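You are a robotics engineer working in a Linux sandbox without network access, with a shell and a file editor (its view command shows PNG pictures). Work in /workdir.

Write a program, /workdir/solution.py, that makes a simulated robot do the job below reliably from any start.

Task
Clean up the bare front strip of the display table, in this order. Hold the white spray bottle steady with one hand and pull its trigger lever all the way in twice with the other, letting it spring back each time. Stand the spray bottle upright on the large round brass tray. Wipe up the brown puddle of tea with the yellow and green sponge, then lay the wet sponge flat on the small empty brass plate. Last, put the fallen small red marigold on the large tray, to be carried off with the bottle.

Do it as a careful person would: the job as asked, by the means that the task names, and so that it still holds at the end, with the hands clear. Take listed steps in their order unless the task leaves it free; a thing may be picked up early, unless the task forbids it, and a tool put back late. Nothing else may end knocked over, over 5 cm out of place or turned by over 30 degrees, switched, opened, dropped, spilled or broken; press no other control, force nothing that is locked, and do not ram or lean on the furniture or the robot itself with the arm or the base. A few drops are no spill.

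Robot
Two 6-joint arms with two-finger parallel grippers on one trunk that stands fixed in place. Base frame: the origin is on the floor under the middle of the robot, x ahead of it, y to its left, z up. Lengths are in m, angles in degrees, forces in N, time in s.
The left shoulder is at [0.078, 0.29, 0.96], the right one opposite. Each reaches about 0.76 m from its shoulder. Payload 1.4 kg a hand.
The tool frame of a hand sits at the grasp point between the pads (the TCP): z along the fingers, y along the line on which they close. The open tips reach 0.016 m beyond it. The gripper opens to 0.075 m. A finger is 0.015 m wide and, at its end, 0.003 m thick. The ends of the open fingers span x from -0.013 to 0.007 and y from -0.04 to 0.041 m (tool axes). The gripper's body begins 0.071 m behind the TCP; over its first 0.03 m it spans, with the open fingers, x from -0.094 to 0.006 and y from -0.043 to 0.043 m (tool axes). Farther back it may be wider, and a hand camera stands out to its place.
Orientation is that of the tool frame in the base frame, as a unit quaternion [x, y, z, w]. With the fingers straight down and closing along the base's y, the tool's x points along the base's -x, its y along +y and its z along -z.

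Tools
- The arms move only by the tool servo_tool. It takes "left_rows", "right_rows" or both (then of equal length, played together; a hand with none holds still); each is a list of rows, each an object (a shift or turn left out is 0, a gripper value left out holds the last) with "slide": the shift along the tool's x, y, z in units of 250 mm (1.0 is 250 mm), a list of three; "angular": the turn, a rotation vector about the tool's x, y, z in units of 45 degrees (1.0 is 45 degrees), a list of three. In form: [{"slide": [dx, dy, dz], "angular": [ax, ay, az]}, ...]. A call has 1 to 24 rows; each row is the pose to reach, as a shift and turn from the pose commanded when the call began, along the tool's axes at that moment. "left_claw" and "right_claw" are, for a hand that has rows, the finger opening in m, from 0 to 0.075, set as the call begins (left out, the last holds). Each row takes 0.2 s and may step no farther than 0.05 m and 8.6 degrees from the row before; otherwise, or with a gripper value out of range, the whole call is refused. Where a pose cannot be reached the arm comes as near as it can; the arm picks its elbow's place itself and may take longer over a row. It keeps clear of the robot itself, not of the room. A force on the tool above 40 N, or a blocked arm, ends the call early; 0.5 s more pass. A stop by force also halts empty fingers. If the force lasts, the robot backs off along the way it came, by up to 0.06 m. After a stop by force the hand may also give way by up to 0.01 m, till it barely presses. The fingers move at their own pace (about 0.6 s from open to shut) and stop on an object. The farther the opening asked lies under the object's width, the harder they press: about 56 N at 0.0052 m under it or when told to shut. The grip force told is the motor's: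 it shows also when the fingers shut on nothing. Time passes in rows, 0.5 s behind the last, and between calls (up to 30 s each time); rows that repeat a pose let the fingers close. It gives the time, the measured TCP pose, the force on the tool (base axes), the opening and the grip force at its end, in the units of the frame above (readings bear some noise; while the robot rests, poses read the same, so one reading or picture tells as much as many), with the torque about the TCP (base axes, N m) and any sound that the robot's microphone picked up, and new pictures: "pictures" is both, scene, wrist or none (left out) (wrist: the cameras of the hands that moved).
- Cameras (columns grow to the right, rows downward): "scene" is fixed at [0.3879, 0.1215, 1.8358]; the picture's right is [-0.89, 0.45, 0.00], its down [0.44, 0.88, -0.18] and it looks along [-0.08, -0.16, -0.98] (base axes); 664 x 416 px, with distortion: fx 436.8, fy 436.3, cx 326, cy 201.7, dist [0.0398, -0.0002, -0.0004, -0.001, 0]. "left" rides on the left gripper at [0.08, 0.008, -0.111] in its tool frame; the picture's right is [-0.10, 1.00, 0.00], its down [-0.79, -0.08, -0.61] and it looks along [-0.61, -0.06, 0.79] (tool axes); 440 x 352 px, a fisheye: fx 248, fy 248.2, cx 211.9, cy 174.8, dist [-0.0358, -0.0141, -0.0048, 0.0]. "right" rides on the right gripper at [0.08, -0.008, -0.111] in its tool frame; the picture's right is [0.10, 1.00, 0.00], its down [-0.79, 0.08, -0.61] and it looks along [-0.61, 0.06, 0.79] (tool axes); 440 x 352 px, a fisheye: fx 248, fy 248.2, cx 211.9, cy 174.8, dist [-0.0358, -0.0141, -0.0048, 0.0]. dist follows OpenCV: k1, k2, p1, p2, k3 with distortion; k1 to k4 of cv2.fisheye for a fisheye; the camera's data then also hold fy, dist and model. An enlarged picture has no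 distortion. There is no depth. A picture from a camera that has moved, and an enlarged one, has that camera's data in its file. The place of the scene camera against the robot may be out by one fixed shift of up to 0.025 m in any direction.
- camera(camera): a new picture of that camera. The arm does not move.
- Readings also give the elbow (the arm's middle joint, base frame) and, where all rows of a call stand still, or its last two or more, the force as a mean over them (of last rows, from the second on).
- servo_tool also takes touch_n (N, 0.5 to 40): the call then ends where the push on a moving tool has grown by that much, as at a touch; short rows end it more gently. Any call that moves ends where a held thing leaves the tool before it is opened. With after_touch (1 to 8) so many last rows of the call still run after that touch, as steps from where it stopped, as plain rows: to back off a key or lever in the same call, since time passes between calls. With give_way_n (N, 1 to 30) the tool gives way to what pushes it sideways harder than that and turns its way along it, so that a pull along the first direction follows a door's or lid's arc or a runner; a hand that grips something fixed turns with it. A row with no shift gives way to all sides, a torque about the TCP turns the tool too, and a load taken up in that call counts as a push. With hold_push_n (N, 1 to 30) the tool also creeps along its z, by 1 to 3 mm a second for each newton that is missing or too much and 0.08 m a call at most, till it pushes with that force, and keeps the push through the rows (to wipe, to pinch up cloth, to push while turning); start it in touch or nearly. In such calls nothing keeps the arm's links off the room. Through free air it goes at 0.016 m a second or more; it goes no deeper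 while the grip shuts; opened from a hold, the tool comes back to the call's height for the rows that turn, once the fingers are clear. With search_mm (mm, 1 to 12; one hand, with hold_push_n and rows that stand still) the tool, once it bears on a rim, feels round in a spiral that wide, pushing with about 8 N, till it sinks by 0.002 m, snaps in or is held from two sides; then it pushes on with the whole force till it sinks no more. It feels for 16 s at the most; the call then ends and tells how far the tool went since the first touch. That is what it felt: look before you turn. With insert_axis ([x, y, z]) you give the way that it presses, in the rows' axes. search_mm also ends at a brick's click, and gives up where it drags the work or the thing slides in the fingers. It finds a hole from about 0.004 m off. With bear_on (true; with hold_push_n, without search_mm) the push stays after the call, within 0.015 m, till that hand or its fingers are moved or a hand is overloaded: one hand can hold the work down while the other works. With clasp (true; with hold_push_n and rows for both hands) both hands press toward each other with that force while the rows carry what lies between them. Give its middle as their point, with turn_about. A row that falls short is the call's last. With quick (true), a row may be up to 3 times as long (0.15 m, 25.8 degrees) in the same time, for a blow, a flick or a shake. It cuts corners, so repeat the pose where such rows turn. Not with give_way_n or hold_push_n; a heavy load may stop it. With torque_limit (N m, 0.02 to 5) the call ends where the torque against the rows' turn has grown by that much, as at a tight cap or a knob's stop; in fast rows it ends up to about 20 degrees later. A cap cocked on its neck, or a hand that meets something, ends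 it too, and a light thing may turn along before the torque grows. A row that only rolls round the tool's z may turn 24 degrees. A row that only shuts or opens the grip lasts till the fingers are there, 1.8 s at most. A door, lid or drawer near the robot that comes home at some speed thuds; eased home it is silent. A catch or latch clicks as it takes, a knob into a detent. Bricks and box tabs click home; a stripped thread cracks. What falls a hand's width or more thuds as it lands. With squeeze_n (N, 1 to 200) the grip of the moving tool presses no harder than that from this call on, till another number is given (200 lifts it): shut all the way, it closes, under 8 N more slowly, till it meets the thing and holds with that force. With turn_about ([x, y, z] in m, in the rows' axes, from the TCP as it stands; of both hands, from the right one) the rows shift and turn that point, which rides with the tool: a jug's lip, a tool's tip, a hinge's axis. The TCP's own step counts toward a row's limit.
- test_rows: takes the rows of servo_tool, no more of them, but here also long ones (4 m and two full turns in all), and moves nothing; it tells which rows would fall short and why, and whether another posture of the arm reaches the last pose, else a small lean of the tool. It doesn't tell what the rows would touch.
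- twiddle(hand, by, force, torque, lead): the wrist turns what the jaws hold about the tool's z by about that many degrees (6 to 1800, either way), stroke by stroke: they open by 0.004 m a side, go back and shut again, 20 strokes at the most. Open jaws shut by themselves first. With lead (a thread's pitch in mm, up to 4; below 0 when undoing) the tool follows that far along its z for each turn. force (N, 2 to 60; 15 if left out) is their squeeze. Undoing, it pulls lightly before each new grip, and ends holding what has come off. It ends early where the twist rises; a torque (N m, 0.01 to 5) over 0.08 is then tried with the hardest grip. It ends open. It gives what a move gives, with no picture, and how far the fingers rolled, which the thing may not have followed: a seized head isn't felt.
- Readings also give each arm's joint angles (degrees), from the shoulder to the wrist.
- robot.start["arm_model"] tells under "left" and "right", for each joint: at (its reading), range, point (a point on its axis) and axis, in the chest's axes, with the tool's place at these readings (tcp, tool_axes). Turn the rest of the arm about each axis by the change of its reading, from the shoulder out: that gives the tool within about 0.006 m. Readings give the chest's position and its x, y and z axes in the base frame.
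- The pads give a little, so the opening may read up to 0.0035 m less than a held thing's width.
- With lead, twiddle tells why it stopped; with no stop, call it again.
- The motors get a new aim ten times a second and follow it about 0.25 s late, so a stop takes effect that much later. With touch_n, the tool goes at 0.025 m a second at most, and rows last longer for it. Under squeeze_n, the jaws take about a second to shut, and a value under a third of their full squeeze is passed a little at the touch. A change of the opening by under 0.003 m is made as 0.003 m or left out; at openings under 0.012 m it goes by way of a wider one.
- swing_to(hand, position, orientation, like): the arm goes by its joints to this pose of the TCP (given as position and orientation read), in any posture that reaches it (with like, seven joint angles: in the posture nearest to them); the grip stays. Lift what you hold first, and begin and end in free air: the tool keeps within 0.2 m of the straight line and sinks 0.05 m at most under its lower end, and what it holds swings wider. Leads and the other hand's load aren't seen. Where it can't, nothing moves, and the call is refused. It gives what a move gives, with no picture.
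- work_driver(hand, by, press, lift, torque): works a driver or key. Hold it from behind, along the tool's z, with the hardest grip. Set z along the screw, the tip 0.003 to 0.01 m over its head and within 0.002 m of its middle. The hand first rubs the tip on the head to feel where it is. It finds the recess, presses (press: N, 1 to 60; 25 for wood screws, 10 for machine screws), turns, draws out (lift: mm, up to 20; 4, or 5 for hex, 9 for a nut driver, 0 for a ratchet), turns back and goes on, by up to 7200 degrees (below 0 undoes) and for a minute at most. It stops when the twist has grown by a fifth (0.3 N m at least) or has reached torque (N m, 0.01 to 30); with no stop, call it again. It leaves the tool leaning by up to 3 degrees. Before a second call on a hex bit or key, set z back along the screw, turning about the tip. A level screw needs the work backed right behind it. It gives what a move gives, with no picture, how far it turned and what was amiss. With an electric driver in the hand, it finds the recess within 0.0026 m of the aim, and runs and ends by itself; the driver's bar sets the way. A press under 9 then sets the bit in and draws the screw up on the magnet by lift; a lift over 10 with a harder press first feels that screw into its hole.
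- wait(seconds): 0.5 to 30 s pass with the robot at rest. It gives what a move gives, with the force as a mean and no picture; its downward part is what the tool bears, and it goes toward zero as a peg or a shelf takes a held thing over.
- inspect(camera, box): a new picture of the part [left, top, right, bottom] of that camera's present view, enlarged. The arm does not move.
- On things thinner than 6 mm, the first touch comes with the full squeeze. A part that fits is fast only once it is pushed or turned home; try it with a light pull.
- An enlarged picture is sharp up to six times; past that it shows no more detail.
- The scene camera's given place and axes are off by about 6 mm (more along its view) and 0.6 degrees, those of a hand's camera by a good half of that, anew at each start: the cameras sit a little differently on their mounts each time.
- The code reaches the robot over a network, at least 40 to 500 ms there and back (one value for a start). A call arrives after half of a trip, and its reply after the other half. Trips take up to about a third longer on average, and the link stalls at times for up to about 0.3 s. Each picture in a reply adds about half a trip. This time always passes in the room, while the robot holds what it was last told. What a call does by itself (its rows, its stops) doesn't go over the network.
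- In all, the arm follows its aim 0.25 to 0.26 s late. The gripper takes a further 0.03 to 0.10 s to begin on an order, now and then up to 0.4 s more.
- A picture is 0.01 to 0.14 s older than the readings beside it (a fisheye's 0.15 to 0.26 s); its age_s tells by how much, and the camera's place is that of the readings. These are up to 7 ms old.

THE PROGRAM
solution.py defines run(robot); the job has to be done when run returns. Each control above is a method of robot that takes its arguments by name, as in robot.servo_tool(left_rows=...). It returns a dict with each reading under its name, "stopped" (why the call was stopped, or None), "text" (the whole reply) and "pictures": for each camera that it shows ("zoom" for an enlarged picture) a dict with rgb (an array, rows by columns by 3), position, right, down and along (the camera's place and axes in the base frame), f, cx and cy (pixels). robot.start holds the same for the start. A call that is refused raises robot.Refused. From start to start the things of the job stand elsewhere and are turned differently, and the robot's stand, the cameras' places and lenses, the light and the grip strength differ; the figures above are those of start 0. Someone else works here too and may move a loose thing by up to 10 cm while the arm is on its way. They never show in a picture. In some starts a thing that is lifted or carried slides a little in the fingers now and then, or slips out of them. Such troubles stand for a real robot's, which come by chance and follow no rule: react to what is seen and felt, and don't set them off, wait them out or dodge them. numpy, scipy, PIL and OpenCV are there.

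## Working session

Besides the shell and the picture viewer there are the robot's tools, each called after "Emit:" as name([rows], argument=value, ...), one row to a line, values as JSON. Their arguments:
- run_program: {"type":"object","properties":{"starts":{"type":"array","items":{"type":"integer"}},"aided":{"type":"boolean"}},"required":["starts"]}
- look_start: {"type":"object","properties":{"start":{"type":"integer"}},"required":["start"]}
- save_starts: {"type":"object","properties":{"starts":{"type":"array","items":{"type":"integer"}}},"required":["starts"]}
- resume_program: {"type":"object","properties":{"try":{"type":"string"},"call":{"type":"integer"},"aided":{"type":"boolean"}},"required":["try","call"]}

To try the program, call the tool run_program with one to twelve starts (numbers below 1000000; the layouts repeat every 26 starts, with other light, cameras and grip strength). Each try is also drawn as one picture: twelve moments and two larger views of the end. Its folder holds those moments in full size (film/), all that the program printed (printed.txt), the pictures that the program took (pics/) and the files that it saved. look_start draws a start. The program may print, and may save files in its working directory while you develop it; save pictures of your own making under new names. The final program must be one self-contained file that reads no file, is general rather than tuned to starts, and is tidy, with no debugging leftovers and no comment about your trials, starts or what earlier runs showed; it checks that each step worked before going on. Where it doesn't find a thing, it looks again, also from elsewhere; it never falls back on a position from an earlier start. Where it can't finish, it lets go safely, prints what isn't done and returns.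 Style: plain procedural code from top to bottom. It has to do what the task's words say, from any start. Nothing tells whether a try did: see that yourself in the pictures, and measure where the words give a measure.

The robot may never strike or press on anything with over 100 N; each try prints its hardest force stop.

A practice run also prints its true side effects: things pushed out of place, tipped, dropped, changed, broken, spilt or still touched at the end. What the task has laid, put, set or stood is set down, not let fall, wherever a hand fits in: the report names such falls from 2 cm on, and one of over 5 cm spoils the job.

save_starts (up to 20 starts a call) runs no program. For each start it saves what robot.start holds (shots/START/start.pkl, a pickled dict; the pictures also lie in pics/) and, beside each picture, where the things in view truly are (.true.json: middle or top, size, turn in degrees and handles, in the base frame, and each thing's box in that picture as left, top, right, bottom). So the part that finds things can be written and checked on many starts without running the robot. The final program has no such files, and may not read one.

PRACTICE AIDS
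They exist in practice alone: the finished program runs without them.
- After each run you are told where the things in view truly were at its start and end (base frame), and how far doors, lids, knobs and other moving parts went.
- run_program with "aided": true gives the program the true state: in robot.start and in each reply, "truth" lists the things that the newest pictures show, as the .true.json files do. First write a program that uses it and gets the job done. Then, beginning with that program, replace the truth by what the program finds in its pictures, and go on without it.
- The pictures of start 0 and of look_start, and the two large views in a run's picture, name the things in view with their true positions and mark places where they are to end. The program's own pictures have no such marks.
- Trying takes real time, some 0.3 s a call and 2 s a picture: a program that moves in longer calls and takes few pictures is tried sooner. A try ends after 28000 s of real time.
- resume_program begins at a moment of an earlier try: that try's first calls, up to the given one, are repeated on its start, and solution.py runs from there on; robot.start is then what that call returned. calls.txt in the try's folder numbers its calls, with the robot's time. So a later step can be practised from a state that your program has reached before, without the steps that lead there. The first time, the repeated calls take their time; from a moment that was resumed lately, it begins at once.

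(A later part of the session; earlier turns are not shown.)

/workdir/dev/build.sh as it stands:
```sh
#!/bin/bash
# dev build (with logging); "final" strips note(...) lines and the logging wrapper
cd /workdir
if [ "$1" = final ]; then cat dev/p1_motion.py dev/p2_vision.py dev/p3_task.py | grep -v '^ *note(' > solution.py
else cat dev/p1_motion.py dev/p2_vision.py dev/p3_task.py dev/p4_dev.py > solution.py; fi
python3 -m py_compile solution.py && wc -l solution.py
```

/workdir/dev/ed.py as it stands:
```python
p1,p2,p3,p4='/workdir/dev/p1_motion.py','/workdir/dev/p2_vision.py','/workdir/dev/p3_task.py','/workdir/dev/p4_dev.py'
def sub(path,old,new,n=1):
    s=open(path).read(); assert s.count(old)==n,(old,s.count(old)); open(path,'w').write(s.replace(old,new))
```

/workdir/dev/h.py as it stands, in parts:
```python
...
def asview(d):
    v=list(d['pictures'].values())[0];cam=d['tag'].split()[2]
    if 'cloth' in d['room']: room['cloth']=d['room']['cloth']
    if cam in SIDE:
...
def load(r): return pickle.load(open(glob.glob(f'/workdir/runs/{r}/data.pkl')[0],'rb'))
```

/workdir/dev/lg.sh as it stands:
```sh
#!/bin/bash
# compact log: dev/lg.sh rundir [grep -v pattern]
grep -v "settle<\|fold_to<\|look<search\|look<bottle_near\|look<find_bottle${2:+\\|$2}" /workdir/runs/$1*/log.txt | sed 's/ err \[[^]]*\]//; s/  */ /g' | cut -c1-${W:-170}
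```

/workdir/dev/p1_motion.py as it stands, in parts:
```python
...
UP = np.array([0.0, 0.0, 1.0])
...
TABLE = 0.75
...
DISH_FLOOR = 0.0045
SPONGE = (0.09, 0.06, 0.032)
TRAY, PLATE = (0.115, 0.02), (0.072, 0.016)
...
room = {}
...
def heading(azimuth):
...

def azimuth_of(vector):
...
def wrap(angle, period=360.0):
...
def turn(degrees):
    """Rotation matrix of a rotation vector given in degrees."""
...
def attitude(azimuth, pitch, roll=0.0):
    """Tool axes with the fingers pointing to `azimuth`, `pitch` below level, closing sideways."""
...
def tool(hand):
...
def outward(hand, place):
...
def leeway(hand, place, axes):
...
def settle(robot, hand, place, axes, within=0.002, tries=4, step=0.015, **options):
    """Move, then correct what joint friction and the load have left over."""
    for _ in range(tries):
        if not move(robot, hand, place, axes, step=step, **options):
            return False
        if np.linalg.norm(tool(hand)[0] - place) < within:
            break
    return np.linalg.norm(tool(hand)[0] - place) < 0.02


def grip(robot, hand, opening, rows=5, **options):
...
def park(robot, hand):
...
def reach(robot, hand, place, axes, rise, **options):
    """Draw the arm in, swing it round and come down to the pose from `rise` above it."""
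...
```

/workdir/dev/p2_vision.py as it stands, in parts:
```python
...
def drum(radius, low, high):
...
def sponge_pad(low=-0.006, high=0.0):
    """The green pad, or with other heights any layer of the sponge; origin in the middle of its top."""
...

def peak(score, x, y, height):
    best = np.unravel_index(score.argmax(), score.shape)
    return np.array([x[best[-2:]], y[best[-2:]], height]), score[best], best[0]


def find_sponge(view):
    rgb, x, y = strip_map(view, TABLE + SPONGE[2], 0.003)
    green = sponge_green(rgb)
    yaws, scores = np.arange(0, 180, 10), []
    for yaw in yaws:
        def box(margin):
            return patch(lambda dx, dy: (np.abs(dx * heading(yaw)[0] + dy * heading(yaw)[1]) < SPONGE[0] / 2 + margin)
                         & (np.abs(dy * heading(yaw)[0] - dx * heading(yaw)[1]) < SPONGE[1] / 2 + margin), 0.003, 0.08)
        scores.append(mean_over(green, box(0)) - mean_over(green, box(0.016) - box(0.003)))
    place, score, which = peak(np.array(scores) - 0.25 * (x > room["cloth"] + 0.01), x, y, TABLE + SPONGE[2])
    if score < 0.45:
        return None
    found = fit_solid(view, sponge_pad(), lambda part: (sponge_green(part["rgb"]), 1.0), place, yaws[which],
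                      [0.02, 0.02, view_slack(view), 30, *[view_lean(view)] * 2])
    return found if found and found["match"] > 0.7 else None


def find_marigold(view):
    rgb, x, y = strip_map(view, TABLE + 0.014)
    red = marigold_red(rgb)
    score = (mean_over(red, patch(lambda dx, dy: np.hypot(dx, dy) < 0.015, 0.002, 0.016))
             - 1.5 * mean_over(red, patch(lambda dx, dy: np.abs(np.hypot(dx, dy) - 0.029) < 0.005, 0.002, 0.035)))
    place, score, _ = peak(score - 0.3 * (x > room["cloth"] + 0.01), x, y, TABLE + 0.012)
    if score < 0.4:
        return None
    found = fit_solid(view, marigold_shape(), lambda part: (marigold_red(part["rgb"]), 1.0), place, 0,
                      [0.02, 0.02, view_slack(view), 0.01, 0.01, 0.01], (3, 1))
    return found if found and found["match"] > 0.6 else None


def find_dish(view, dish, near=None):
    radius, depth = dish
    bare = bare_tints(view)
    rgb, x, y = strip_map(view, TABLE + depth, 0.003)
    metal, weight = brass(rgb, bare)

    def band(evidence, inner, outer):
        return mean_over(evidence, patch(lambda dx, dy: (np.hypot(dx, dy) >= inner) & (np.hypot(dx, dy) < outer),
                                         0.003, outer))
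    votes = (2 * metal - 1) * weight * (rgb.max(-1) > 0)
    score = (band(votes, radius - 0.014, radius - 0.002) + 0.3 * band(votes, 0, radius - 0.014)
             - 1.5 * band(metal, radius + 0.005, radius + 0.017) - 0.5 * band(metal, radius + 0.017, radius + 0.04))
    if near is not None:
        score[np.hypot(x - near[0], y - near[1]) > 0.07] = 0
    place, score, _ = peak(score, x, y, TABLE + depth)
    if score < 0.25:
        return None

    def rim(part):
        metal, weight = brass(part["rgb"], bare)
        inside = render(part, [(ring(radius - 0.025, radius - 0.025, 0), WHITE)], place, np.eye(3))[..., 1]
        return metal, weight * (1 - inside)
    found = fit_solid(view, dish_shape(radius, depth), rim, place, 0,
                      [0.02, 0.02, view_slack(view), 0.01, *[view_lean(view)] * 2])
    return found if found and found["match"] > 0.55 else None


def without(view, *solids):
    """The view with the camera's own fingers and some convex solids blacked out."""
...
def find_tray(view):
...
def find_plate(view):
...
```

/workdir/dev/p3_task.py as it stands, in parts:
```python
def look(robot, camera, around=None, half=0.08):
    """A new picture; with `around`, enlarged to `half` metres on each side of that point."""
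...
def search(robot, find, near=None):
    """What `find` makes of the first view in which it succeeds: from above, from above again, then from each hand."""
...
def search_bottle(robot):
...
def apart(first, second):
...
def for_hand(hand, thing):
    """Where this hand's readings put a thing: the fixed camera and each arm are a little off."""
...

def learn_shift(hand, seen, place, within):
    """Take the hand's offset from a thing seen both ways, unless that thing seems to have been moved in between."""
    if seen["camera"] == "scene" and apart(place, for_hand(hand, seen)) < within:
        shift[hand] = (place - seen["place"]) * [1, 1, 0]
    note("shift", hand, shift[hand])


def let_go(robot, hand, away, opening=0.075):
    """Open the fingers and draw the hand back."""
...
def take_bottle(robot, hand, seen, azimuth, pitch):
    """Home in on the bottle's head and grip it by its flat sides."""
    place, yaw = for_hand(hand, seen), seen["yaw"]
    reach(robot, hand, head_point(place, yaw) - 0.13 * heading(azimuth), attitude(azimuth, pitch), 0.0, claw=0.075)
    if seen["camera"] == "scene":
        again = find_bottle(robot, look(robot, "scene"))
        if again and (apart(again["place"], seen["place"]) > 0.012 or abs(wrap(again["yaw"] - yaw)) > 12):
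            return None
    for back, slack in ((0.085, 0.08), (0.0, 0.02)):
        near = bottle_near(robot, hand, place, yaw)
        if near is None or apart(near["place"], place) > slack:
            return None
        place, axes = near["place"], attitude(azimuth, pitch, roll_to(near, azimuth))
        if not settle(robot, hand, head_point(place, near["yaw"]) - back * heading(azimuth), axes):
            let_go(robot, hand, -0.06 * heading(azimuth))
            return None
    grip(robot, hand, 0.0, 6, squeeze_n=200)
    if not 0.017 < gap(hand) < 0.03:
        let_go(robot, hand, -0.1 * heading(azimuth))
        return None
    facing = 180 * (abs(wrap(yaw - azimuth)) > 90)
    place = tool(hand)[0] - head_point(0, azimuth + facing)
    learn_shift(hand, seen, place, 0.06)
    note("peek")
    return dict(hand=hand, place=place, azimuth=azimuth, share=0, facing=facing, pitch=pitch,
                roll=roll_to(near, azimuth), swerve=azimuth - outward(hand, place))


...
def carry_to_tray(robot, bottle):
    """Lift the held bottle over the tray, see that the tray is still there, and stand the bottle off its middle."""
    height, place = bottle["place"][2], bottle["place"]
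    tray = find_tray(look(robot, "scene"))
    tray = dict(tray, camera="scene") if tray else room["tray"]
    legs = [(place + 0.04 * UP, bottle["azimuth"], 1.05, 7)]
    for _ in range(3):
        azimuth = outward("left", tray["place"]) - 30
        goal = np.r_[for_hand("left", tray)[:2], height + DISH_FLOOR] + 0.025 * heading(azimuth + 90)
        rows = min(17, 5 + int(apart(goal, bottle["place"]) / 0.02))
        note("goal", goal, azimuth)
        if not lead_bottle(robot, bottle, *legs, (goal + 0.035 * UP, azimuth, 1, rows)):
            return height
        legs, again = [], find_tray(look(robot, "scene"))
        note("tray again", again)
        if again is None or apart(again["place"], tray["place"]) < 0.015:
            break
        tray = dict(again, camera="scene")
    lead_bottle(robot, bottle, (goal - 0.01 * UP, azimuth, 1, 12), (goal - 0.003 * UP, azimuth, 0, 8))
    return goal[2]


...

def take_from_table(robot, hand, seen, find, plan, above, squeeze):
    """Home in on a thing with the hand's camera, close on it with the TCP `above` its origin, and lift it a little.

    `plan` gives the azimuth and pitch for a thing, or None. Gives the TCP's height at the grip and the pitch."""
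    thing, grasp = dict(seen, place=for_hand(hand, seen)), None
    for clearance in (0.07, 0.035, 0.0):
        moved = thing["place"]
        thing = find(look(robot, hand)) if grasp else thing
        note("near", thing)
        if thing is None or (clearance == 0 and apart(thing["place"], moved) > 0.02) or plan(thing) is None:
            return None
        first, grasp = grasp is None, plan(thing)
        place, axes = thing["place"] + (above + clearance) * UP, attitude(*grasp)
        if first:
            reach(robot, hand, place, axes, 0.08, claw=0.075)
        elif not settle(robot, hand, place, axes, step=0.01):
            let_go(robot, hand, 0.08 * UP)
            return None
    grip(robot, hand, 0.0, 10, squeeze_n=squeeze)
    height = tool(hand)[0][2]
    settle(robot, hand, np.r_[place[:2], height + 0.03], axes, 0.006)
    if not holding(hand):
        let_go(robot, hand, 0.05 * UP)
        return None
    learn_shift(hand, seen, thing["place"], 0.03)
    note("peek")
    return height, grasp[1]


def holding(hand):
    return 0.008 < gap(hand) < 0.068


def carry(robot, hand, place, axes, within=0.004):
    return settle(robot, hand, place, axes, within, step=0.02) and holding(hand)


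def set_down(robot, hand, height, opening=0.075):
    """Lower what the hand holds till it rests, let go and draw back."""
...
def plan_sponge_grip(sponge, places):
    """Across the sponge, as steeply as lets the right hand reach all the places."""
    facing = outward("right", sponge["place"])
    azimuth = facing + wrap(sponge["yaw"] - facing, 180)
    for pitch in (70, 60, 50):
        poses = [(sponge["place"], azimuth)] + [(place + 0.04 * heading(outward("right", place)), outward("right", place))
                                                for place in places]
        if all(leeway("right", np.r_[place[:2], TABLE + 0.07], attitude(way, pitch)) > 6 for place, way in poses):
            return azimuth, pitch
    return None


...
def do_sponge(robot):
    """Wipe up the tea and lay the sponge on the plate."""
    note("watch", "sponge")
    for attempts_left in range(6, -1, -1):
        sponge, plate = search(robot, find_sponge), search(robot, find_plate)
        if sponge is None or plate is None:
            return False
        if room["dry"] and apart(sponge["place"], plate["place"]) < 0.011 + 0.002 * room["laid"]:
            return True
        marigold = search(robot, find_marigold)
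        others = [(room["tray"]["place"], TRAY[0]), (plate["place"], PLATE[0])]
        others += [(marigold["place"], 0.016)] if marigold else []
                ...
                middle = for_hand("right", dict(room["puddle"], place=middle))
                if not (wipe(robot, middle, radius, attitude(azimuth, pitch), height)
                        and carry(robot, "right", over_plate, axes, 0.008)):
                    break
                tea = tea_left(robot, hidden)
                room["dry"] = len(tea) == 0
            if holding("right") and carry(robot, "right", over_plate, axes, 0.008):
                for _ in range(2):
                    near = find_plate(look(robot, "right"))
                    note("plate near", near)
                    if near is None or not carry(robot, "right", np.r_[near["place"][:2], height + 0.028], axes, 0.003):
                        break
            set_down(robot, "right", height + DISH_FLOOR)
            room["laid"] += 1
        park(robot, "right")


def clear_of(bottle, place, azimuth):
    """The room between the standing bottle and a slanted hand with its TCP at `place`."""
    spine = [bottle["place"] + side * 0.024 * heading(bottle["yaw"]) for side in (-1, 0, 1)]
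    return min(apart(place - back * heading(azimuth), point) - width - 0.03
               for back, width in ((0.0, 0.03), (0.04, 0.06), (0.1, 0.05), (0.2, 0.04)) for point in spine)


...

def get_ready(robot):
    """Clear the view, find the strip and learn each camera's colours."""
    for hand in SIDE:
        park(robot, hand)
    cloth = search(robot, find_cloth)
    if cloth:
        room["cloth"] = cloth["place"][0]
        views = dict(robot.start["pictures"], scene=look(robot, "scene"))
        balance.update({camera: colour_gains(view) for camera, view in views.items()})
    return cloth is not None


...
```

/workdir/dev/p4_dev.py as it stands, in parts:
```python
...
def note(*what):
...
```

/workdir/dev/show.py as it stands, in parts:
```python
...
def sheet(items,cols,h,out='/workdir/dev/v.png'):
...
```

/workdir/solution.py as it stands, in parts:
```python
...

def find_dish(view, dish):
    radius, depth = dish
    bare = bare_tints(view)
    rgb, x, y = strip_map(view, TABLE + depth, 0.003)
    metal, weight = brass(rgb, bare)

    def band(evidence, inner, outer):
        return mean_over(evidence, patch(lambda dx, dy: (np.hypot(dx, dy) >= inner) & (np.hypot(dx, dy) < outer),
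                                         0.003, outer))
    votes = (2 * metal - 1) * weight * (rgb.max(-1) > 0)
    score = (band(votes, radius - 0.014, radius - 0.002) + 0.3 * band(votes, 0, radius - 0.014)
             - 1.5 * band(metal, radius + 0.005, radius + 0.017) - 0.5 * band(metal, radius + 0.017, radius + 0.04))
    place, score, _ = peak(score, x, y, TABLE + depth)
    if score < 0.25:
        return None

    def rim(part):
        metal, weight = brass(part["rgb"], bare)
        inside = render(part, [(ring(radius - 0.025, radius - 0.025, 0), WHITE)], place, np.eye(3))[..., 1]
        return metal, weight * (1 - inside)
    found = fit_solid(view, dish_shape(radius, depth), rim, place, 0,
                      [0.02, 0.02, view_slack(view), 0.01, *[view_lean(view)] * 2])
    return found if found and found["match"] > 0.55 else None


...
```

View /workdir/dev/v.png

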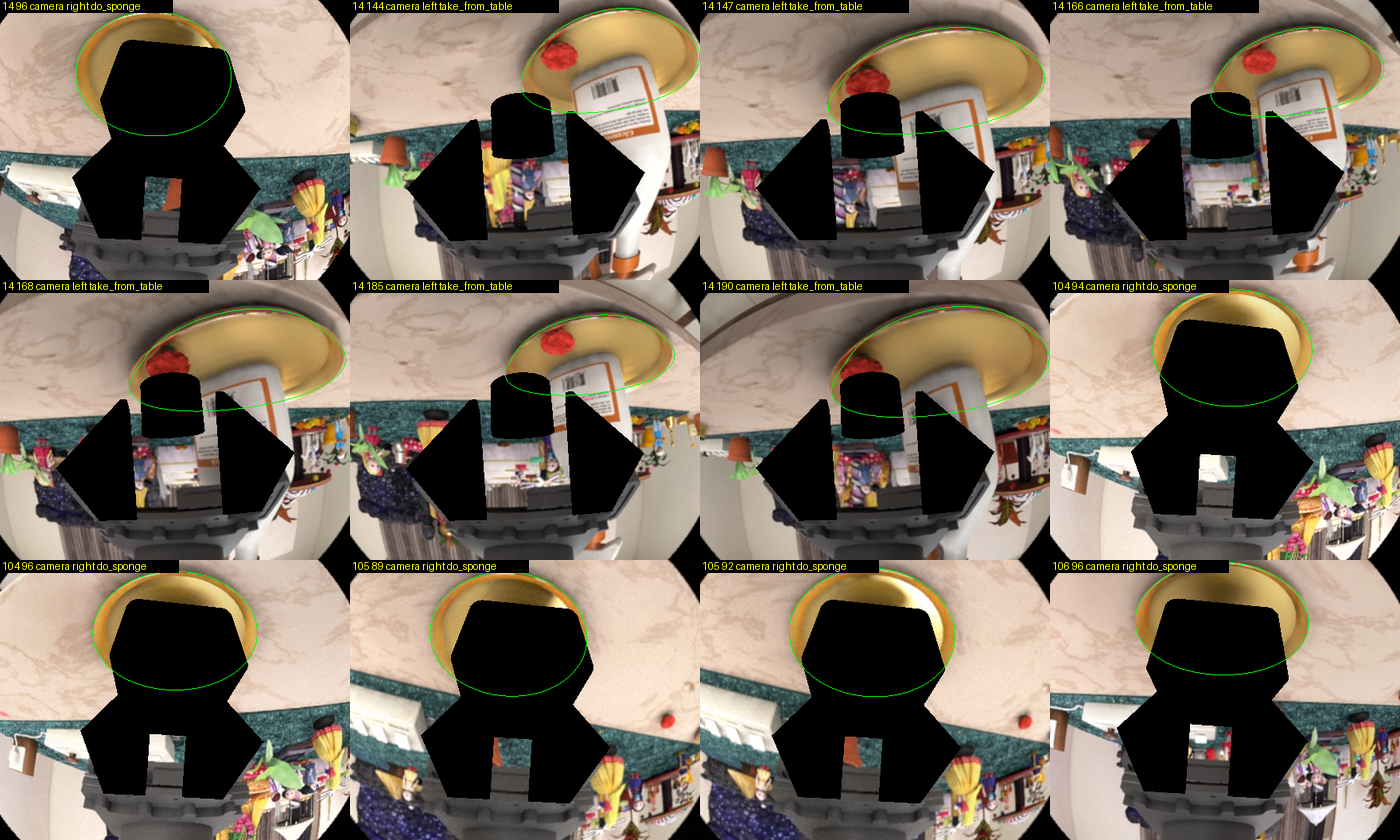

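```bash
cd /workdir && python3 - <<'E'
exec(open('/workdir/dev/ed.py').read())
sub(p1,'''    """Move, then correct what joint friction and the load have left over."""
    for _ in range(tries):''','''    """Move, then correct what joint friction and the load have left over."""
    if leeway(hand, place, axes) < -10:
        return False
    for _ in range(tries):''')
sub(p2,'''def find_dish(view, dish, near=None):''','''def find_dish(view, dish):''')
sub(p2,'''    if near is not None:
        score[np.hypot(x - near[0], y - near[1]) > 0.07] = 0
''','')
sub(p2,'''def peak(score, x, y, height):
''','''def peak(view, score, x, y, height):
    """The best place on a map, its score and its layer; only round the view's "near" if it has one."""
    if "near" in view:
        score = score * (np.hypot(x - view["near"][0], y - view["near"][1]) < 0.07)
''')
sub(p2,'''place, score, which = peak(np.array(scores) - 0.25 * (x > room["cloth"] + 0.01), x, y, TABLE + SPONGE[2])''','''place, score, which = peak(view, np.array(scores) - 0.25 * (x > room["cloth"] + 0.01), x, y, TABLE + SPONGE[2])''')
sub(p2,"peak(score - 0.3","peak(view, score - 0.3")
sub(p2,"peak(score, x, y, TABLE + depth)","peak(view, score, x, y, TABLE + depth)")
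sub(p3,"height + DISH_FLOOR] + 0.025 * heading(azimuth + 90)","height + DISH_FLOOR] + 0.012 * heading(azimuth + 90)")
s=open(p3).read()
a=s.index("def take_from_table");b=s.index("def holding")
s=s[:a]+'''def take_from_table(robot, hand, seen, find, plan, above, squeeze):
    """Home in on a thing with the hand's camera, close on it with the TCP `above` its origin, and lift it a little.

    `plan` gives the azimuth and pitch for a thing, or None. Gives the TCP's height at the grip and the pitch."""
    thing = dict(seen, place=for_hand(hand, seen))
    grasp = plan(thing)
    if grasp is None:
        return None
    hover = thing["place"] + (above + 0.065) * UP - 0.03 * heading(grasp[0])
    reach(robot, hand, hover, attitude(*grasp), 0.08, claw=0.075)
    for clearance, slack in ((0.035, 0.025 if seen["camera"] == "scene" else 0.07), (0.0, 0.02)):
        expected, thing = thing["place"], find(dict(look(robot, hand), near=thing["place"]))
        note("near", thing)
        grasp = thing and plan(thing)
        if grasp is None:
            return None
        if apart(thing["place"], expected) > slack:
            park(robot, hand)
            again = find(look(robot, "scene"))
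            if again and apart(again["place"], seen["place"]) < 0.008:
                learn_shift(hand, seen, thing["place"])
            return None
        place, axes = thing["place"] + (above + clearance) * UP, attitude(*grasp)
        if not settle(robot, hand, place, axes, step=0.01):
            let_go(robot, hand, 0.08 * UP)
            return None
    learn_shift(hand, seen, thing["place"])
    grip(robot, hand, 0.0, 10, squeeze_n=squeeze)
    height = tool(hand)[0][2]
    settle(robot, hand, np.r_[place[:2], height + 0.03], axes, 0.006)
    if not holding(hand):
        let_go(robot, hand, 0.05 * UP)
        return None
    note("peek")
    return height, grasp[1]


'''+s[b:]
a=s.index("def clear_of");b=s.index("def get_ready")
s=s[:a]+'''def clear_of(bottle, place, azimuth, pitch):
    """The room between the standing bottle and a slanted hand with its TCP at `place`, as seen from above."""
    overhang = max(0.012, attitude(0, pitch)[0] @ [-0.094, 0, -0.071])
    spine = (bottle["place"] - place + np.outer([-0.024, 0, 0.024], heading(bottle["yaw"]))) @ turn(UP * azimuth)
    return np.hypot(np.maximum(spine[:, 0] - overhang, 0), np.maximum(np.abs(spine[:, 1]) - 0.047, 0)).min() - 0.03


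def plan_marigold_grip(place, tray, bottle):
    """The azimuth and pitch that keep the left hand off the bottle, and its fingers off the tray's rim."""
    options = []
    for azimuth in outward("left", place) + np.arange(-60, 91, 15):
        off_rim = min(abs(apart(place + side * 0.039 * heading(azimuth + 90), tray) - TRAY[0]) for side in (-1, 1))
        options += [(min(clear_of(bottle, place, azimuth, pitch), 0.05) + min(off_rim, 0.02) + 0.001 * pitch
                     - 0.0002 * abs(azimuth - outward("left", place)), azimuth, pitch) for pitch in (50, 45, 40)]
    return next((option[1:] for option in sorted(options, reverse=True)
                 if leeway("left", place + 0.05 * UP, attitude(*option[1:])) > 4), None)


def plan_marigold_spot(tray, bottle, pitch):
    """The way from the tray's middle to a spot on it, and the hand's azimuth there, well clear of the bottle."""
    options = [(min(clear_of(bottle, tray + radius * heading(side), azimuth, pitch), 0.035) - 0.4 * radius
                - 0.00005 * abs(wrap(side + 110)) - 0.00002 * abs(azimuth), radius, side, azimuth)
               for radius in (0.06, 0.068, 0.076) for side in range(-180, 180, 10) for azimuth in range(-60, 81, 10)]
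    for _, radius, side, azimuth in sorted(options, reverse=True):
        spot = np.r_[tray[:2], TABLE + 0.05] + radius * heading(side)
        if all(leeway("left", spot - back * heading(azimuth), attitude(azimuth, pitch)) > 4 for back in (0, 0.06)):
            return radius * heading(side), azimuth
    return None


def carry_marigold(robot, tray, bottle, height, pitch):
    """Bring the held marigold over a free spot on the tray, checking the tray's place on the way."""
    plan = plan_marigold_spot(tray, bottle, pitch)
    note("spot", plan, plan and clear_of(bottle, tray + plan[0], plan[1], pitch))
    if plan is None:
        return
    offset, azimuth = plan
    axes, middle = attitude(azimuth, pitch), np.r_[tray[:2], height + 0.033]
    if carry(robot, "left", middle + offset - 0.06 * heading(azimuth), axes, 0.008):
        body = drum(0.055, 0.012, 0.15) @ np.diag([1.15, 0.8, 1]) @ turn(UP * bottle["yaw"]).T
        view = without(look(robot, "left"), drum(0.022, -0.025, 0.012) + tool("left")[0],
                       body + np.r_[bottle["place"][:2], TABLE])
        near = find_tray(dict(view, near=tray))
        note("tray near", near, tray)
        carry(robot, "left", (np.r_[near["place"][:2], middle[2]] if near else middle) + offset, axes)


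def do_marigold(robot):
    """Put the marigold on the tray, beside the bottle."""
    note("watch", "red marigold")
    for attempts_left in range(7, -1, -1):
        tray, bottle = search(robot, find_tray), search_bottle(robot)
        marigold = search(robot, find_marigold, tray and tray["place"])
        if marigold is None or tray is None or bottle is None:
            return False
        if apart(marigold["place"], tray["place"]) < TRAY[0] - 0.014:
            return True
        if not attempts_left:
            return False

        def scenery():
            return for_hand("left", tray), dict(bottle, place=for_hand("left", bottle))
        taken = take_from_table(robot, "left", marigold, find_marigold,
                                lambda found: plan_marigold_grip(found["place"], *scenery()), 0.008, 6)
        if taken:
            carry_marigold(robot, *scenery(), *taken)
            set_down(robot, "left", taken[0] + DISH_FLOOR, 0.055)
        park(robot, "left")


'''+s[b:]
open(p3,'w').write(s)
sub(p3,'''def learn_shift(hand, seen, place, within):
    """Take the hand's offset from a thing seen both ways, unless that thing seems to have been moved in between."""
    if seen["camera"] == "scene" and apart(place, for_hand(hand, seen)) < within:''','''def learn_shift(hand, seen, place):
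    """Take the hand's offset from a thing seen both ways, if it is one that the mounts and joints can explain."""
    if seen["camera"] == "scene" and apart(place, seen["place"]) < 0.07:''')
sub(p3,"learn_shift(hand, seen, place, 0.06)","learn_shift(hand, seen, place)")
sub(p3,"for pitch in (70, 60, 50):","for pitch in (70, 60, 50, 43):")
sub(p3,'''                    near = find_plate(look(robot, "right"))
                    note("plate near", near)
                    if near is None or not carry(robot, "right", np.r_[near["place"][:2], height + 0.028], axes, 0.003):
                        break
''','''                    held = sponge_pad(-0.034, 0.012) * [1.15, 1.2, 1] @ turn(UP * azimuth_of(axes[:, 2])).T
                    view = without(look(robot, "right"), held + tool("right")[0])
                    near = find_plate(dict(view, near=over_plate))
                    note("plate near", near)
                    if near is None or not carry(robot, "right", np.r_[near["place"][:2], height + 0.028], axes, 0.003):
                        break
''')
sub(p3,"for attempts_left in range(6, -1, -1):","for attempts_left in range(8, -1, -1):")
E
dev/build.sh
```

```text
1294 solution.py
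```

Emit:
run_program(starts=[14,106,107,108,109,110], aided=true)

```text
start 14: the program ran to its end; ended at 295 s after 160 calls; force stops 0; side effects: plate empty was pushed out of place; picture: runs/018_start14/film.png
truly, at the start (base frame, m): spray bottle middle [0.527, -0.079, 0.885], turned 78.0 degrees; spray bottle trigger middle [0.52, -0.114, 0.975], turned to -0.0 degrees (shut 0.0, open 20.0); large brass tray middle [0.433, 0.204, 0.76], turned 90.0 degrees; sponge middle [0.405, -0.093, 0.766]; empty brass plate middle [0.441, -0.314, 0.758], turned 148.0 degrees; red marigold middle [0.485, 0.038, 0.762], turned -52.0 degrees
truly, at the end (base frame, m): spray bottle middle [0.421, 0.188, 0.889], turned 135.0 degrees; spray bottle trigger middle [0.447, 0.162, 0.979], turned to -0.0 degrees (shut 0.0, open 20.0); large brass tray middle [0.433, 0.204, 0.76], turned 90.0 degrees; sponge middle [0.44, -0.33, 0.783]; empty brass plate middle [0.449, -0.418, 0.758], turned 154.0 degrees; red marigold middle [0.485, 0.038, 0.762], turned -52.0 degrees
truly, parts that move: spray bottle trigger turns from 0 (shut) to 20 (open) degrees: -0 at the start, -0 to 20 on the way, -0 at the end; blue-frocked doll rider turns from -70 (shut) to 70 (open) degrees: -0 at the start, -0 to -0 on the way, -0 at the end; rose-frocked doll rider turns from -70 (shut) to 70 (open) degrees: -0 at the start, -0 to -0 on the way, -0 at the end; umbrella ride canopy turns from 0 (shut) to 360 (open) degrees: -0 at the start, -0 to -0 on the way, -0 at the end; black-hatted doll rider turns from -70 (shut) to 70 (open) degrees: 0 at the start, 0 to 0 on the way, 0 at the end; floral-frocked doll rider turns from -70 (shut) to 70 (open) degrees: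 -0 at the start, -0 to -0 on the way, -0 at the end; canopy tassel turns from -60 (shut) to 60 (open) degrees: 0 at the start, 0 to 0 on the way, 0 at the end; canopy tassel turns from -60 (shut) to 60 (open) degrees: 0 at the start, 0 to 0 on the way, 0 at the end
Not done: laying the sponge on the plate; putting the marigold on the tray

start 106: the program ran to its end; ended at 398 s after 238 calls; force stops 0; side effects: none; picture: runs/018_start106/film.png
truly, at the start (base frame, m): spray bottle middle [0.563, -0.089, 0.885], turned -89.0 degrees; spray bottle trigger middle [0.563, -0.053, 0.975], turned to -0.0 degrees (shut 0.0, open 20.0); large brass tray middle [0.508, 0.255, 0.76], turned -93.0 degrees; sponge middle [0.462, -0.109, 0.766]; empty brass plate middle [0.453, -0.306, 0.758], turned -73.0 degrees; red marigold middle [0.546, 0.08, 0.762], turned -132.0 degrees; yellow sari doll middle [0.695, 0.051, 0.841], turned 90.0 degrees
truly, at the end (base frame, m): spray bottle middle [0.51, 0.273, 0.889], turned -33.0 degrees; spray bottle trigger middle [0.48, 0.293, 0.979], turned to -0.0 degrees (shut 0.0, open 20.0); large brass tray middle [0.508, 0.255, 0.76], turned -93.0 degrees; sponge middle [0.448, -0.306, 0.786]; empty brass plate middle [0.453, -0.306, 0.758], turned -73.0 degrees; red marigold middle [0.546, 0.08, 0.762], turned -132.0 degrees
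truly, parts that move: spray bottle trigger turns from 0 (shut) to 20 (open) degrees: -0 at the start, -0 to 20 on the way, -0 at the end; rose-frocked doll rider turns from -70 (shut) to 70 (open) degrees: -0 at the start, -0 to -0 on the way, -0 at the end; blue-frocked doll rider turns from -70 (shut) to 70 (open) degrees: -0 at the start, -0 to -0 on the way, -0 at the end; umbrella ride canopy turns from 0 (shut) to 360 (open) degrees: -0 at the start, -0 to -0 on the way, -0 at the end; canopy tassel turns from -60 (shut) to 60 (open) degrees: 0 at the start, 0 to 0 on the way, 0 at the end; canopy tassel turns from -60 (shut) to 60 (open) degrees: 0 at the start, 0 to 0 on the way, 0 at the end; canopy tassel turns from -60 (shut) to 60 (open) degrees: 0 at the start, 0 to 0 on the way, 0 at the end; swing switch turns from 0 (shut) to 24 (open) degrees: -0 at the start, -0 to -0 on the way, -0 at the end
Not done: laying the sponge on the plate; putting the marigold on the tray

start 107: the program ran to its end; ended at 239 s after 166 calls; force stops 0; side effects: none; picture: runs/018_start107/film.png
truly, at the start (base frame, m): spray bottle middle [0.518, -0.091, 0.885], turned 104.0 degrees; spray bottle trigger middle [0.526, -0.126, 0.975], turned to -0.0 degrees (shut 0.0, open 20.0); large brass tray middle [0.416, 0.31, 0.76], turned -125.0 degrees; sponge middle [0.339, -0.102, 0.766]; empty brass plate middle [0.415, -0.256, 0.758], turned -83.0 degrees; red marigold middle [0.503, 0.066, 0.762], turned -167.0 degrees
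truly, at the end (base frame, m): spray bottle middle [0.413, 0.318, 0.889], turned 150.0 degrees; spray bottle trigger middle [0.445, 0.3, 0.979], turned to -0.0 degrees (shut 0.0, open 20.0); large brass tray middle [0.416, 0.31, 0.76], turned -125.0 degrees; sponge middle [0.418, -0.253, 0.77]; empty brass plate middle [0.415, -0.256, 0.758], turned -83.0 degrees; red marigold middle [0.377, 0.237, 0.766], turned -81.0 degrees
truly, parts that move: spray bottle trigger turns from 0 (shut) to 20 (open) degrees: -0 at the start, -0 to 20 on the way, -0 at the end; rose-frocked doll rider turns from -70 (shut) to 70 (open) degrees: -0 at the start, -0 to -0 on the way, -0 at the end; blue-frocked doll rider turns from -70 (shut) to 70 (open) degrees: -0 at the start, -0 to -0 on the way, -0 at the end; umbrella ride canopy turns from 0 (shut) to 360 (open) degrees: -0 at the start, -0 to -0 on the way, -0 at the end; canopy tassel turns from -60 (shut) to 60 (open) degrees: 0 at the start, 0 to 0 on the way, 0 at the end; canopy tassel turns from -60 (shut) to 60 (open) degrees: 0 at the start, 0 to 0 on the way, 0 at the end; swing switch turns from 0 (shut) to 24 (open) degrees: -0 at the start, -0 to -0 on the way, -0 at the end; floral-frocked doll rider turns from -70 (shut) to 70 (open) degrees: -0 at the start, -0 to -0 on the way, -0 at the end
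The whole job is done.

start 108: the program ran to its end; ended at 222 s after 164 calls; force stops 0; side effects: none; picture: runs/018_start108/film.png
truly, at the start (base frame, m): spray bottle middle [0.55, -0.138, 0.885], turned -90.0 degrees; spray bottle trigger middle [0.55, -0.101, 0.975], turned to -0.0 degrees (shut 0.0, open 20.0); large brass tray middle [0.464, 0.232, 0.76], turned 72.0 degrees; sponge middle [0.425, -0.141, 0.766]; empty brass plate middle [0.434, -0.304, 0.758], turned -110.0 degrees; red marigold middle [0.579, 0.015, 0.762], turned 11.0 degrees
truly, at the end (base frame, m): spray bottle middle [0.46, 0.25, 0.889], turned -36.0 degrees; spray bottle trigger middle [0.431, 0.272, 0.979], turned to -0.0 degrees (shut 0.0, open 20.0); large brass tray middle [0.464, 0.232, 0.76], turned 72.0 degrees; sponge middle [0.433, -0.303, 0.77]; empty brass plate middle [0.434, -0.304, 0.758], turned -110.0 degrees; red marigold middle [0.427, 0.154, 0.766], turned 95.0 degrees
truly, parts that move: spray bottle trigger turns from 0 (shut) to 20 (open) degrees: -0 at the start, -0 to 20 on the way, -0 at the end; blue-frocked doll rider turns from -70 (shut) to 70 (open) degrees: -0 at the start, -0 to -0 on the way, -0 at the end; rose-frocked doll rider turns from -70 (shut) to 70 (open) degrees: -0 at the start, -0 to -0 on the way, -0 at the end; canopy tassel turns from -60 (shut) to 60 (open) degrees: 0 at the start, 0 to 0 on the way, 0 at the end; canopy tassel turns from -60 (shut) to 60 (open) degrees: 0 at the start, 0 to 0 on the way, 0 at the end; umbrella ride canopy turns from 0 (shut) to 360 (open) degrees: -0 at the start, -0 to -0 on the way, -0 at the end; canopy tassel turns from -60 (shut) to 60 (open)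 degrees: 0 at the start, 0 to 0 on the way, 0 at the end; swing switch turns from 0 (shut) to 24 (open) degrees: -0 at the start, -0 to -0 on the way, -0 at the end
The whole job is done.

start 109: the program ran to its end; ended at 134 s after 108 calls; force stops 0; side effects: sponge was laid on the spill, not wiped over it; picture: runs/018_start109/film.png
truly, at the start (base frame, m): spray bottle middle [0.525, -0.03, 0.885], turned -78.0 degrees; spray bottle trigger middle [0.518, 0.006, 0.975], turned to -0.0 degrees (shut 0.0, open 20.0); large brass tray middle [0.464, 0.348, 0.76], turned 98.0 degrees; sponge middle [0.344, -0.047, 0.766]; empty brass plate middle [0.472, -0.207, 0.758], turned -112.0 degrees; red marigold middle [0.498, 0.08, 0.762], turned 121.0 degrees; yellow sari doll middle [0.662, 0.051, 0.841], turned 90.0 degrees; carousel switch middle [0.674, -0.429, 0.802], turned to -0.0 degrees (shut 0.0, open 24.0); umbrella switch middle [0.674, -0.382, 0.802], turned to -0.0 degrees (shut 0.0, open 24.0); lights switch middle [0.675, -0.476, 0.802], turned to 24.0 degrees (shut 0.0, open 24.0); swing switch middle [0.674, -0.335, 0.802], turned to -0.0 degrees (shut 0.0, open 24.0)
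truly, at the end (base frame, m): spray bottle middle [0.449, 0.381, 0.889], turned -21.0 degrees; spray bottle trigger middle [0.415, 0.394, 0.979], turned to -0.0 degrees (shut 0.0, open 20.0); large brass tray middle [0.464, 0.348, 0.76], turned 98.0 degrees; sponge middle [0.344, -0.047, 0.766]; empty brass plate middle [0.472, -0.207, 0.758], turned -112.0 degrees; red marigold middle [0.498, 0.08, 0.762], turned 121.0 degrees
truly, parts that move: spray bottle trigger turns from 0 (shut) to 20 (open) degrees: -0 at the start, -0 to 20 on the way, -0 at the end; carousel switch turns from 0 (shut) to 24 (open) degrees: -0 at the start, -0 to -0 on the way, -0 at the end; umbrella switch turns from 0 (shut) to 24 (open) degrees: -0 at the start, -0 to -0 on the way, -0 at the end; lights switch turns from 0 (shut) to 24 (open) degrees: 24 at the start, 24 to 24 on the way, 24 at the end; swing switch turns from 0 (shut) to 24 (open) degrees: -0 at the start, -0 to -0 on the way, -0 at the end; blue-frocked doll rider turns from -70 (shut) to 70 (open) degrees: -0 at the start, -0 to -0 on the way, -0 at the end; rose-frocked doll rider turns from -70 (shut) to 70 (open) degrees: -0 at the start, -0 to -0 on the way, -0 at the end; umbrella ride canopy turns from 0 (shut) to 360 (open) degrees: -0 at the start, -0 to -0 on the way, -0 at the end
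Not done: wiping up the tea; laying the sponge on the plate; putting the marigold on the tray

start 110: the program ran to its end; ended at 257 s after 159 calls; force stops 0; side effects: none; picture: runs/018_start110/film.png
truly, at the start (base frame, m): spray bottle middle [0.473, -0.026, 0.885], turned 29.0 degrees; spray bottle trigger middle [0.441, -0.044, 0.975], turned to -0.0 degrees (shut 0.0, open 20.0); large brass tray middle [0.415, 0.302, 0.76], turned -3.0 degrees; sponge middle [0.355, -0.05, 0.766]; empty brass plate middle [0.416, -0.277, 0.758], turned 169.0 degrees; red marigold middle [0.466, 0.141, 0.762], turned -131.0 degrees; carousel switch middle [0.624, -0.429, 0.802], turned to -0.0 degrees (shut 0.0, open 24.0); umbrella switch middle [0.624, -0.382, 0.802], turned to -0.0 degrees (shut 0.0, open 24.0); lights switch middle [0.625, -0.476, 0.802], turned to 24.0 degrees (shut 0.0, open 24.0); swing switch middle [0.624, -0.335, 0.802], turned to -0.0 degrees (shut 0.0, open 24.0); speed dial middle [0.625, -0.543, 0.813], turned to 60.0 degrees (shut 0.0, open 120.0); yellow sari doll middle [0.642, 0.018, 0.841], turned 90.0 degrees; clay dancer figurine middle [0.591, 0.387, 0.823], turned 2.0 degrees; small potted plant middle [0.623, -0.197, 0.825], turned -90.0 degrees
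truly, at the end (base frame, m): spray bottle middle [0.424, 0.314, 0.889], turned -29.0 degrees; spray bottle trigger middle [0.392, 0.332, 0.979], turned to -0.0 degrees (shut 0.0, open 20.0); large brass tray middle [0.415, 0.302, 0.76], turned -3.0 degrees; sponge middle [0.42, -0.277, 0.77]; empty brass plate middle [0.416, -0.277, 0.758], turned 169.0 degrees; red marigold middle [0.386, 0.218, 0.766], turned -49.0 degrees
truly, parts that move: spray bottle trigger turns from 0 (shut) to 20 (open) degrees: -0 at the start, -0 to 20 on the way, -0 at the end; carousel switch turns from 0 (shut) to 24 (open) degrees: -0 at the start, -0 to -0 on the way, -0 at the end; umbrella switch turns from 0 (shut) to 24 (open) degrees: -0 at the start, -0 to -0 on the way, -0 at the end; lights switch turns from 0 (shut) to 24 (open) degrees: 24 at the start, 24 to 24 on the way, 24 at the end; swing switch turns from 0 (shut) to 24 (open) degrees: -0 at the start, -0 to -0 on the way, -0 at the end; speed dial turns from 0 (shut) to 120 (open) degrees: 60 at the start, 60 to 60 on the way, 60 at the end; rose-frocked doll rider turns from -70 (shut) to 70 (open) degrees: -0 at the start, -0 to -0 on the way, -0 at the end; canopy tassel turns from -60 (shut) to 60 (open) degrees: 0 at the start, 0 to 0 on the way, -0 at the end
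The whole job is done.
```

```bash
cd /workdir && cat > dev/sp.sh <<'E'
#!/bin/bash
# log from the first "foot reach" on, compact
W=200 dev/lg.sh $1 "candidate\|bottle_near${2:+\\|$2}" | awk '/foot reach/{f=1} f' | sed 's/ p [-0-9.]* r [-0-9.]*//; s/yNone tNone z0//; s/lean=\[[^]]*\]//; s/yaw=[-0-9.]*e-[0-9]*//; s/take_from_table/tft/; s/ camera / /; s/place=//; s/  */ /g' | cut -c1-150
E
chmod +x dev/sp.sh; dev/sp.sh 018_start14 'search find_mar' | head -48; echo; dev/sp.sh 018_start109 | head -20; echo; dev/sp.sh 018_start106 search | sed -n '12,50p'
```

```text
 # foot reach 0.0595
 # search find_sponge scene {[ 0.4138 -0.113 0.782 ] yaw=173.8 match=0.9416}
 # search find_plate scene {[ 0.4504 -0.3354 0.766 ] match=0.9434}
 # search <lambda> scene {[ 0.402 -0.0005 0.75 ] points=4279}
72 look<tft right T:spong [0.405, -0.093, 0.766] 
 # near {[ 0.4034 -0.0761 0.7941] yaw=174.1 match=0.9672}
74 look<tft scene T:spong [0.405, -0.093, 0.766] 
 # shift right [-0.0104 0.0369 0. ]
 # search find_sponge scene {[ 0.4137 -0.113 0.782 ] yaw=173.8 match=0.9423}
 # search find_plate scene {[ 0.4505 -0.3354 0.766 ] match=0.9434}
81 look<tft right T:spong [0.405, -0.093, 0.766] 
 # near {[ 0.4028 -0.0755 0.7923] yaw=173.7 match=0.9764}
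84 look<tft right T:spong [0.405, -0.093, 0.766] 
 # near {[ 0.402 -0.0788 0.7906] yaw=173.5 match=0.9748}
 # shift right [-0.0117 0.0342 0. ]
89 grip<tft r n10 at [ 0.402 -0.0821 0.7857] sag [ 6 0 10] az -6.6 F [-1.6, -1.2, 3.0] gap 0.0363 7.6
92 note<tft scene T:spong [0.401, -0.099, 0.786] 
 # wipe [ 0.397 -0.0055 0.75 ] 0.025 86.21
96 wipe<do_sponge r n5 at [0.3856 0.0355 0.7929] sag [ 5 14 31] az 86.6 F [-1.5, 0.1, 8.7] gap 0.0202 8.5
97 wipe<do_sponge r n24 at [0.389 0.0537 0.7888] sag [ 3 3 27] az 86.1 F [1.3, 2.0, 9.5] gap 0.0198 8.0
 # trail 0.005 0.02525
98 note<wipe scene T:spong [0.402, 0.03, 0.772] 
99 wipe<do_sponge r n24 at [0.3961 0.0496 0.7918] sag [ 2 6 30] az 86.3 F [-1.8, -2.3, 8.7] gap 0.0198 8.5
100 wipe<do_sponge r n1 at [0.3866 0.0516 0.7873] sag [ 1 5 25] az 86.4 F [2.0, 2.0, 9.4] gap 0.0196 7.4
 # trail 0.005 0.02292
101 note<wipe scene T:spong [0.4, 0.029, 0.771] 
102 wipe<do_sponge r n7 at [0.3808 0.0325 0.804 ] sag [ 0 11 2] az 87.0 F [0.1, 1.8, -1.1] gap 0.0198 8.8
104 look<tea_left scene T:spong [0.435, -0.309, 0.793] 
 # tea left 257
 # wipe [0.3925 0.003 0.75 ] 0.025 -3.448
108 wipe<do_sponge r n5 at [0.387 0.0485 0.7919] sag [ 8 12 25] az -3.1 F [-1.5, -0.9, 6.5] gap 0.0196 8.1
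109 wipe<do_sponge r n24 at [0.3901 0.0586 0.7854] sag [ 6 -6 18] az -3.6 F [5.1, 4.5, 6.2] gap 0.0198 7.7
 # trail 0.008483 0.02332
110 note<wipe scene T:spong [0.397, 0.024, 0.768] 
111 wipe<do_sponge r n24 at [0.394 0.0546 0.7872] sag [ 2 -4 20] az -3.2 F [-3.0, -5.3, 6.0] gap 0.0196 7.5
112 wipe<do_sponge r n1 at [0.3911 0.0573 0.7863] sag [ 8 -5 19] az -3.6 F [3.2, 2.3, 5.0] gap 0.0196 8.3
 # trail 0.008247 0.02258
113 note<wipe scene T:spong [0.398, 0.023, 0.768] 
114 wipe<do_sponge r n7 at [0.3819 0.039 0.8058] sag [ 3 3 -1] az -3.7 F [0.9, 2.1, -2.1] gap 0.0198 8.6
116 look<tea_left scene T:spong [0.431, -0.306, 0.794] 
 # tea left 131
 # wipe [0.361 0.005 0.75 ] 0.02 46.22
120 wipe<do_sponge r n5 at [0.35 0.0497 0.7923] sag [ 4 14 26] az 47.3 F [-1.7, -0.7, 7.5] gap 0.0196 7.4
121 wipe<do_sponge r n24 at [0.3525 0.0601 0.7883] sag [ 2 0 22] az 46.8 F [0.5, 0.5, 8.1] gap 0.0196 7.2
 # trail 0.005 0.02112
122 note<wipe scene T:spong [0.366, 0.03, 0.769] 
123 wipe<do_sponge r n24 at [0.3526 0.0585 0.7891] sag [ 3 3 23] az 47.0 F [-0.8, 0.1, 8.1] gap 0.0189 8.1
 # trail 0.005 0.01956

 # foot reach 0.08238
 # search find_sponge scene {[ 0.3501 -0.0361 0.782 ] yaw=91 match=0.9562}
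 # search find_plate scene {[ 0.4798 -0.1997 0.766 ] match=0.8144}
 # search find_marigold scene {[0.51 0.0944 0.762 ] match=0.7604}
 # search <lambda> scene {[0.57 0.376 0.75 ] points=3720}
 # search find_sponge scene {[ 0.3501 -0.036 0.782 ] yaw=91.04 match=0.9557}
 # search find_plate scene {[ 0.4798 -0.1997 0.766 ] match=0.8139}
 # search find_marigold scene {[0.5099 0.0943 0.762 ] match=0.7619}
 # search find_sponge scene {[ 0.35 -0.0361 0.782 ] yaw=90.96 match=0.956}
 # search find_plate scene {[ 0.4798 -0.1997 0.766 ] match=0.8137}
 # search find_marigold scene {[0.51 0.0943 0.762 ] match=0.7605}
 # search find_sponge scene {[ 0.35 -0.036 0.782] yaw=91.03 match=0.9561}
 # search find_plate scene {[ 0.4798 -0.1997 0.766 ] match=0.8135}
 # search find_marigold scene {[0.51 0.0943 0.762 ] match=0.7573}
 # search find_sponge scene {[ 0.35 -0.036 0.782] yaw=91.04 match=0.9564}
 # search find_plate scene {[ 0.4798 -0.1997 0.766 ] match=0.8137}
 # search find_marigold scene {[0.51 0.0944 0.762 ] match=0.7635}
 # search find_sponge scene {[ 0.3501 -0.036 0.782 ] yaw=90.93 match=0.9561}
 # search find_plate scene {[ 0.4798 -0.1997 0.766 ] match=0.8146}
 # search find_marigold scene {[0.5099 0.0943 0.762 ] match=0.7585}

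77 note<lead_bottle scene T:spray [0.514, 0.275, 0.924] y-33.0 t1 z0.789 trig -0.0
78 look<carry_to_tray scene T:spray [0.514, 0.275, 0.924] y-33.0 t1 z0.789 trig -0.0
 # tray again {[0.5191 0.2569 0.77 ] match=0.659}
79 lead_bottle<carry_to_tray l n20 at [0.5141 0.2754 1.0071] sag [ 1 4 -1] az -34.9 F [-3.6, -0.5, -3.8] gap 0.0238 58.6
80 note<lead_bottle scene T:spray [0.51, 0.274, 0.889] y-33.0 t1 z0.754 trig -0.0
 # release [ 0.2717 -0.3447 -0.0072] [0.5222 0.272 0.7491]
81 grip<let_go l n5 at [0.5135 0.2752 1.0067] sag [ 0 3 -1] az -34.9 F [-0.9, -0.1, -0.6] gap 0.0748 0.1
82 let_go<release_bottle l n6 at [0.4271 0.3388 1.0084] sag [4 4 0] az -34.8 F [5.1, 0.4, 1.0] gap 0.0748 0.0
 # foot reach 0.06188
94 look<tft right T:spong [0.462, -0.109, 0.766] 
 # near {[ 0.463 -0.1122 0.7804] yaw=107.5 match=0.946}
98 look<tft right T:spong [0.462, -0.109, 0.766] 
 # near {[ 0.4633 -0.1115 0.7782] yaw=107.8 match=0.8708}
 # shift right [-0.0093 -0.0001 -0. ]
103 grip<tft r n10 at [ 0.4626 -0.1122 0.7714] sag [-2 -1 -2] az -251.7 F [-0.2, 0.5, 0.1] gap 0.0267 7.9
106 note<tft scene T:spong [0.463, -0.115, 0.813] 
 # wipe [0.458 0.07 0.75 ] 0.025 72.91
110 wipe<do_sponge r n5 at [0.4499 0.0723 0.7684] sag [ 4 1 15] az 72.8 F [-6.9, -5.7, 3.7] gap 0.0254 10.0
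111 wipe<do_sponge r n24 at [0.4698 0.0889 0.7671] sag [ 18 -11 16] az 71.3 F [5.6, 0.7, 5.0] gap 0.0254 9.8
 # trail 0.01875 0.02839
112 note<wipe scene T:spong [0.467, 0.085, 0.78] 
113 wipe<do_sponge r n24 at [0.4725 0.0914 0.7678] sag [11 -6 17] az 71.9 F [-0.9, -3.9, 5.2] gap 0.0254 9.8
114 wipe<do_sponge r n1 at [0.4716 0.0925 0.7671] sag [20 -9 16] az 71.2 F [5.8, 1.1, 5.2] gap 0.0254 9.9
 # trail 0.01929 0.03217
115 note<wipe scene T:spong [0.469, 0.089, 0.78] 
116 wipe<do_sponge r n7 at [0.4449 0.0654 0.7776] sag [ -1 -5 -13] az 72.5 F [1.0, 2.3, -2.9] gap 0.0254 9.5
119 look<tea_left scene T:spong [0.451, -0.308, 0.828] 
 # tea left 159
 # wipe [0.4545 0.0715 0.75 ] 0.025 12.92
122 wipe<do_sponge r n5 at [0.4488 0.0735 0.769 ] sag [ 3 0 12] az 12.8 F [-5.1, -6.4, 4.7] gap 0.0254 9.9
123 wipe<do_sponge r n24 at [0.4674 0.0948 0.7686] sag [17 -8 14] az 11.6 F [3.7, 2.0, 3.6] gap 0.0254 8.9
 # trail 0.01794 0.03225
124 note<wipe scene T:spong [0.464, 0.095, 0.781] 
125 wipe<do_sponge r n24 at [0.4724 0.0922 0.7695] sag [11 -8 15] az 11.9 F [-3.1, -4.9, 5.0] gap 0.0254 8.9
126 wipe<do_sponge r n1 at [0.47 0.0958 0.7687] sag [19 -8 14] az 11.3 F [6.6, 3.3, 2.7] gap 0.0254 9.1
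 # trail 0.02033 0.03478
127 note<wipe scene T:spong [0.466, 0.096, 0.781] 
128 wipe<do_sponge r n7 at [0.4442 0.0678 0.7827] sag [ -1 -6 -12] az 12.0 F [-0.6, -1.8, -3.1] gap 0.0254 9.4
131 look<tea_left scene T:spong [0.453, -0.309, 0.829] 
```

```bash
cd /workdir && cat > dev/pics.py <<'E'
# usage: pics.py COLS H run:regex[:max] ...
exec(open('/workdir/dev/h.py').read())
items=[]
for a in sys.argv[3:]:
    r,pat,*m=a.split(':')
    L=[d for d in load(r) if re.search(pat,d['tag'])][:int(m[0]) if m else 99]
    items+=[(r[9:]+' '+d['tag'],asview(d)['rgb']) for d in L]
sheet(items,int(sys.argv[1]),int(sys.argv[2]))
E
python3 dev/pics.py 4 260 '018_start14:right do_sponge:1' '018_start14:inspect scene tea_left:2' '018_start14:right take_from:1' '018_start106:right do_sponge:1' '018_start106:inspect scene tea_left:2' '018_start106:^98' '018_start109:scene search:1' ; python3 - <<'E'
exec(open('/workdir/dev/h.py').read())
d=[d for d in load('018_start109') if 'scene search' in d['tag']][-1]
from PIL import Image
W=Image.open('/workdir/dev/v.png');W.paste(Image.fromarray(asview(d)['rgb']).resize((415,260)),(W.width//4,520));W.save('/workdir/dev/v.png')
E
```

```text
(no output)
```

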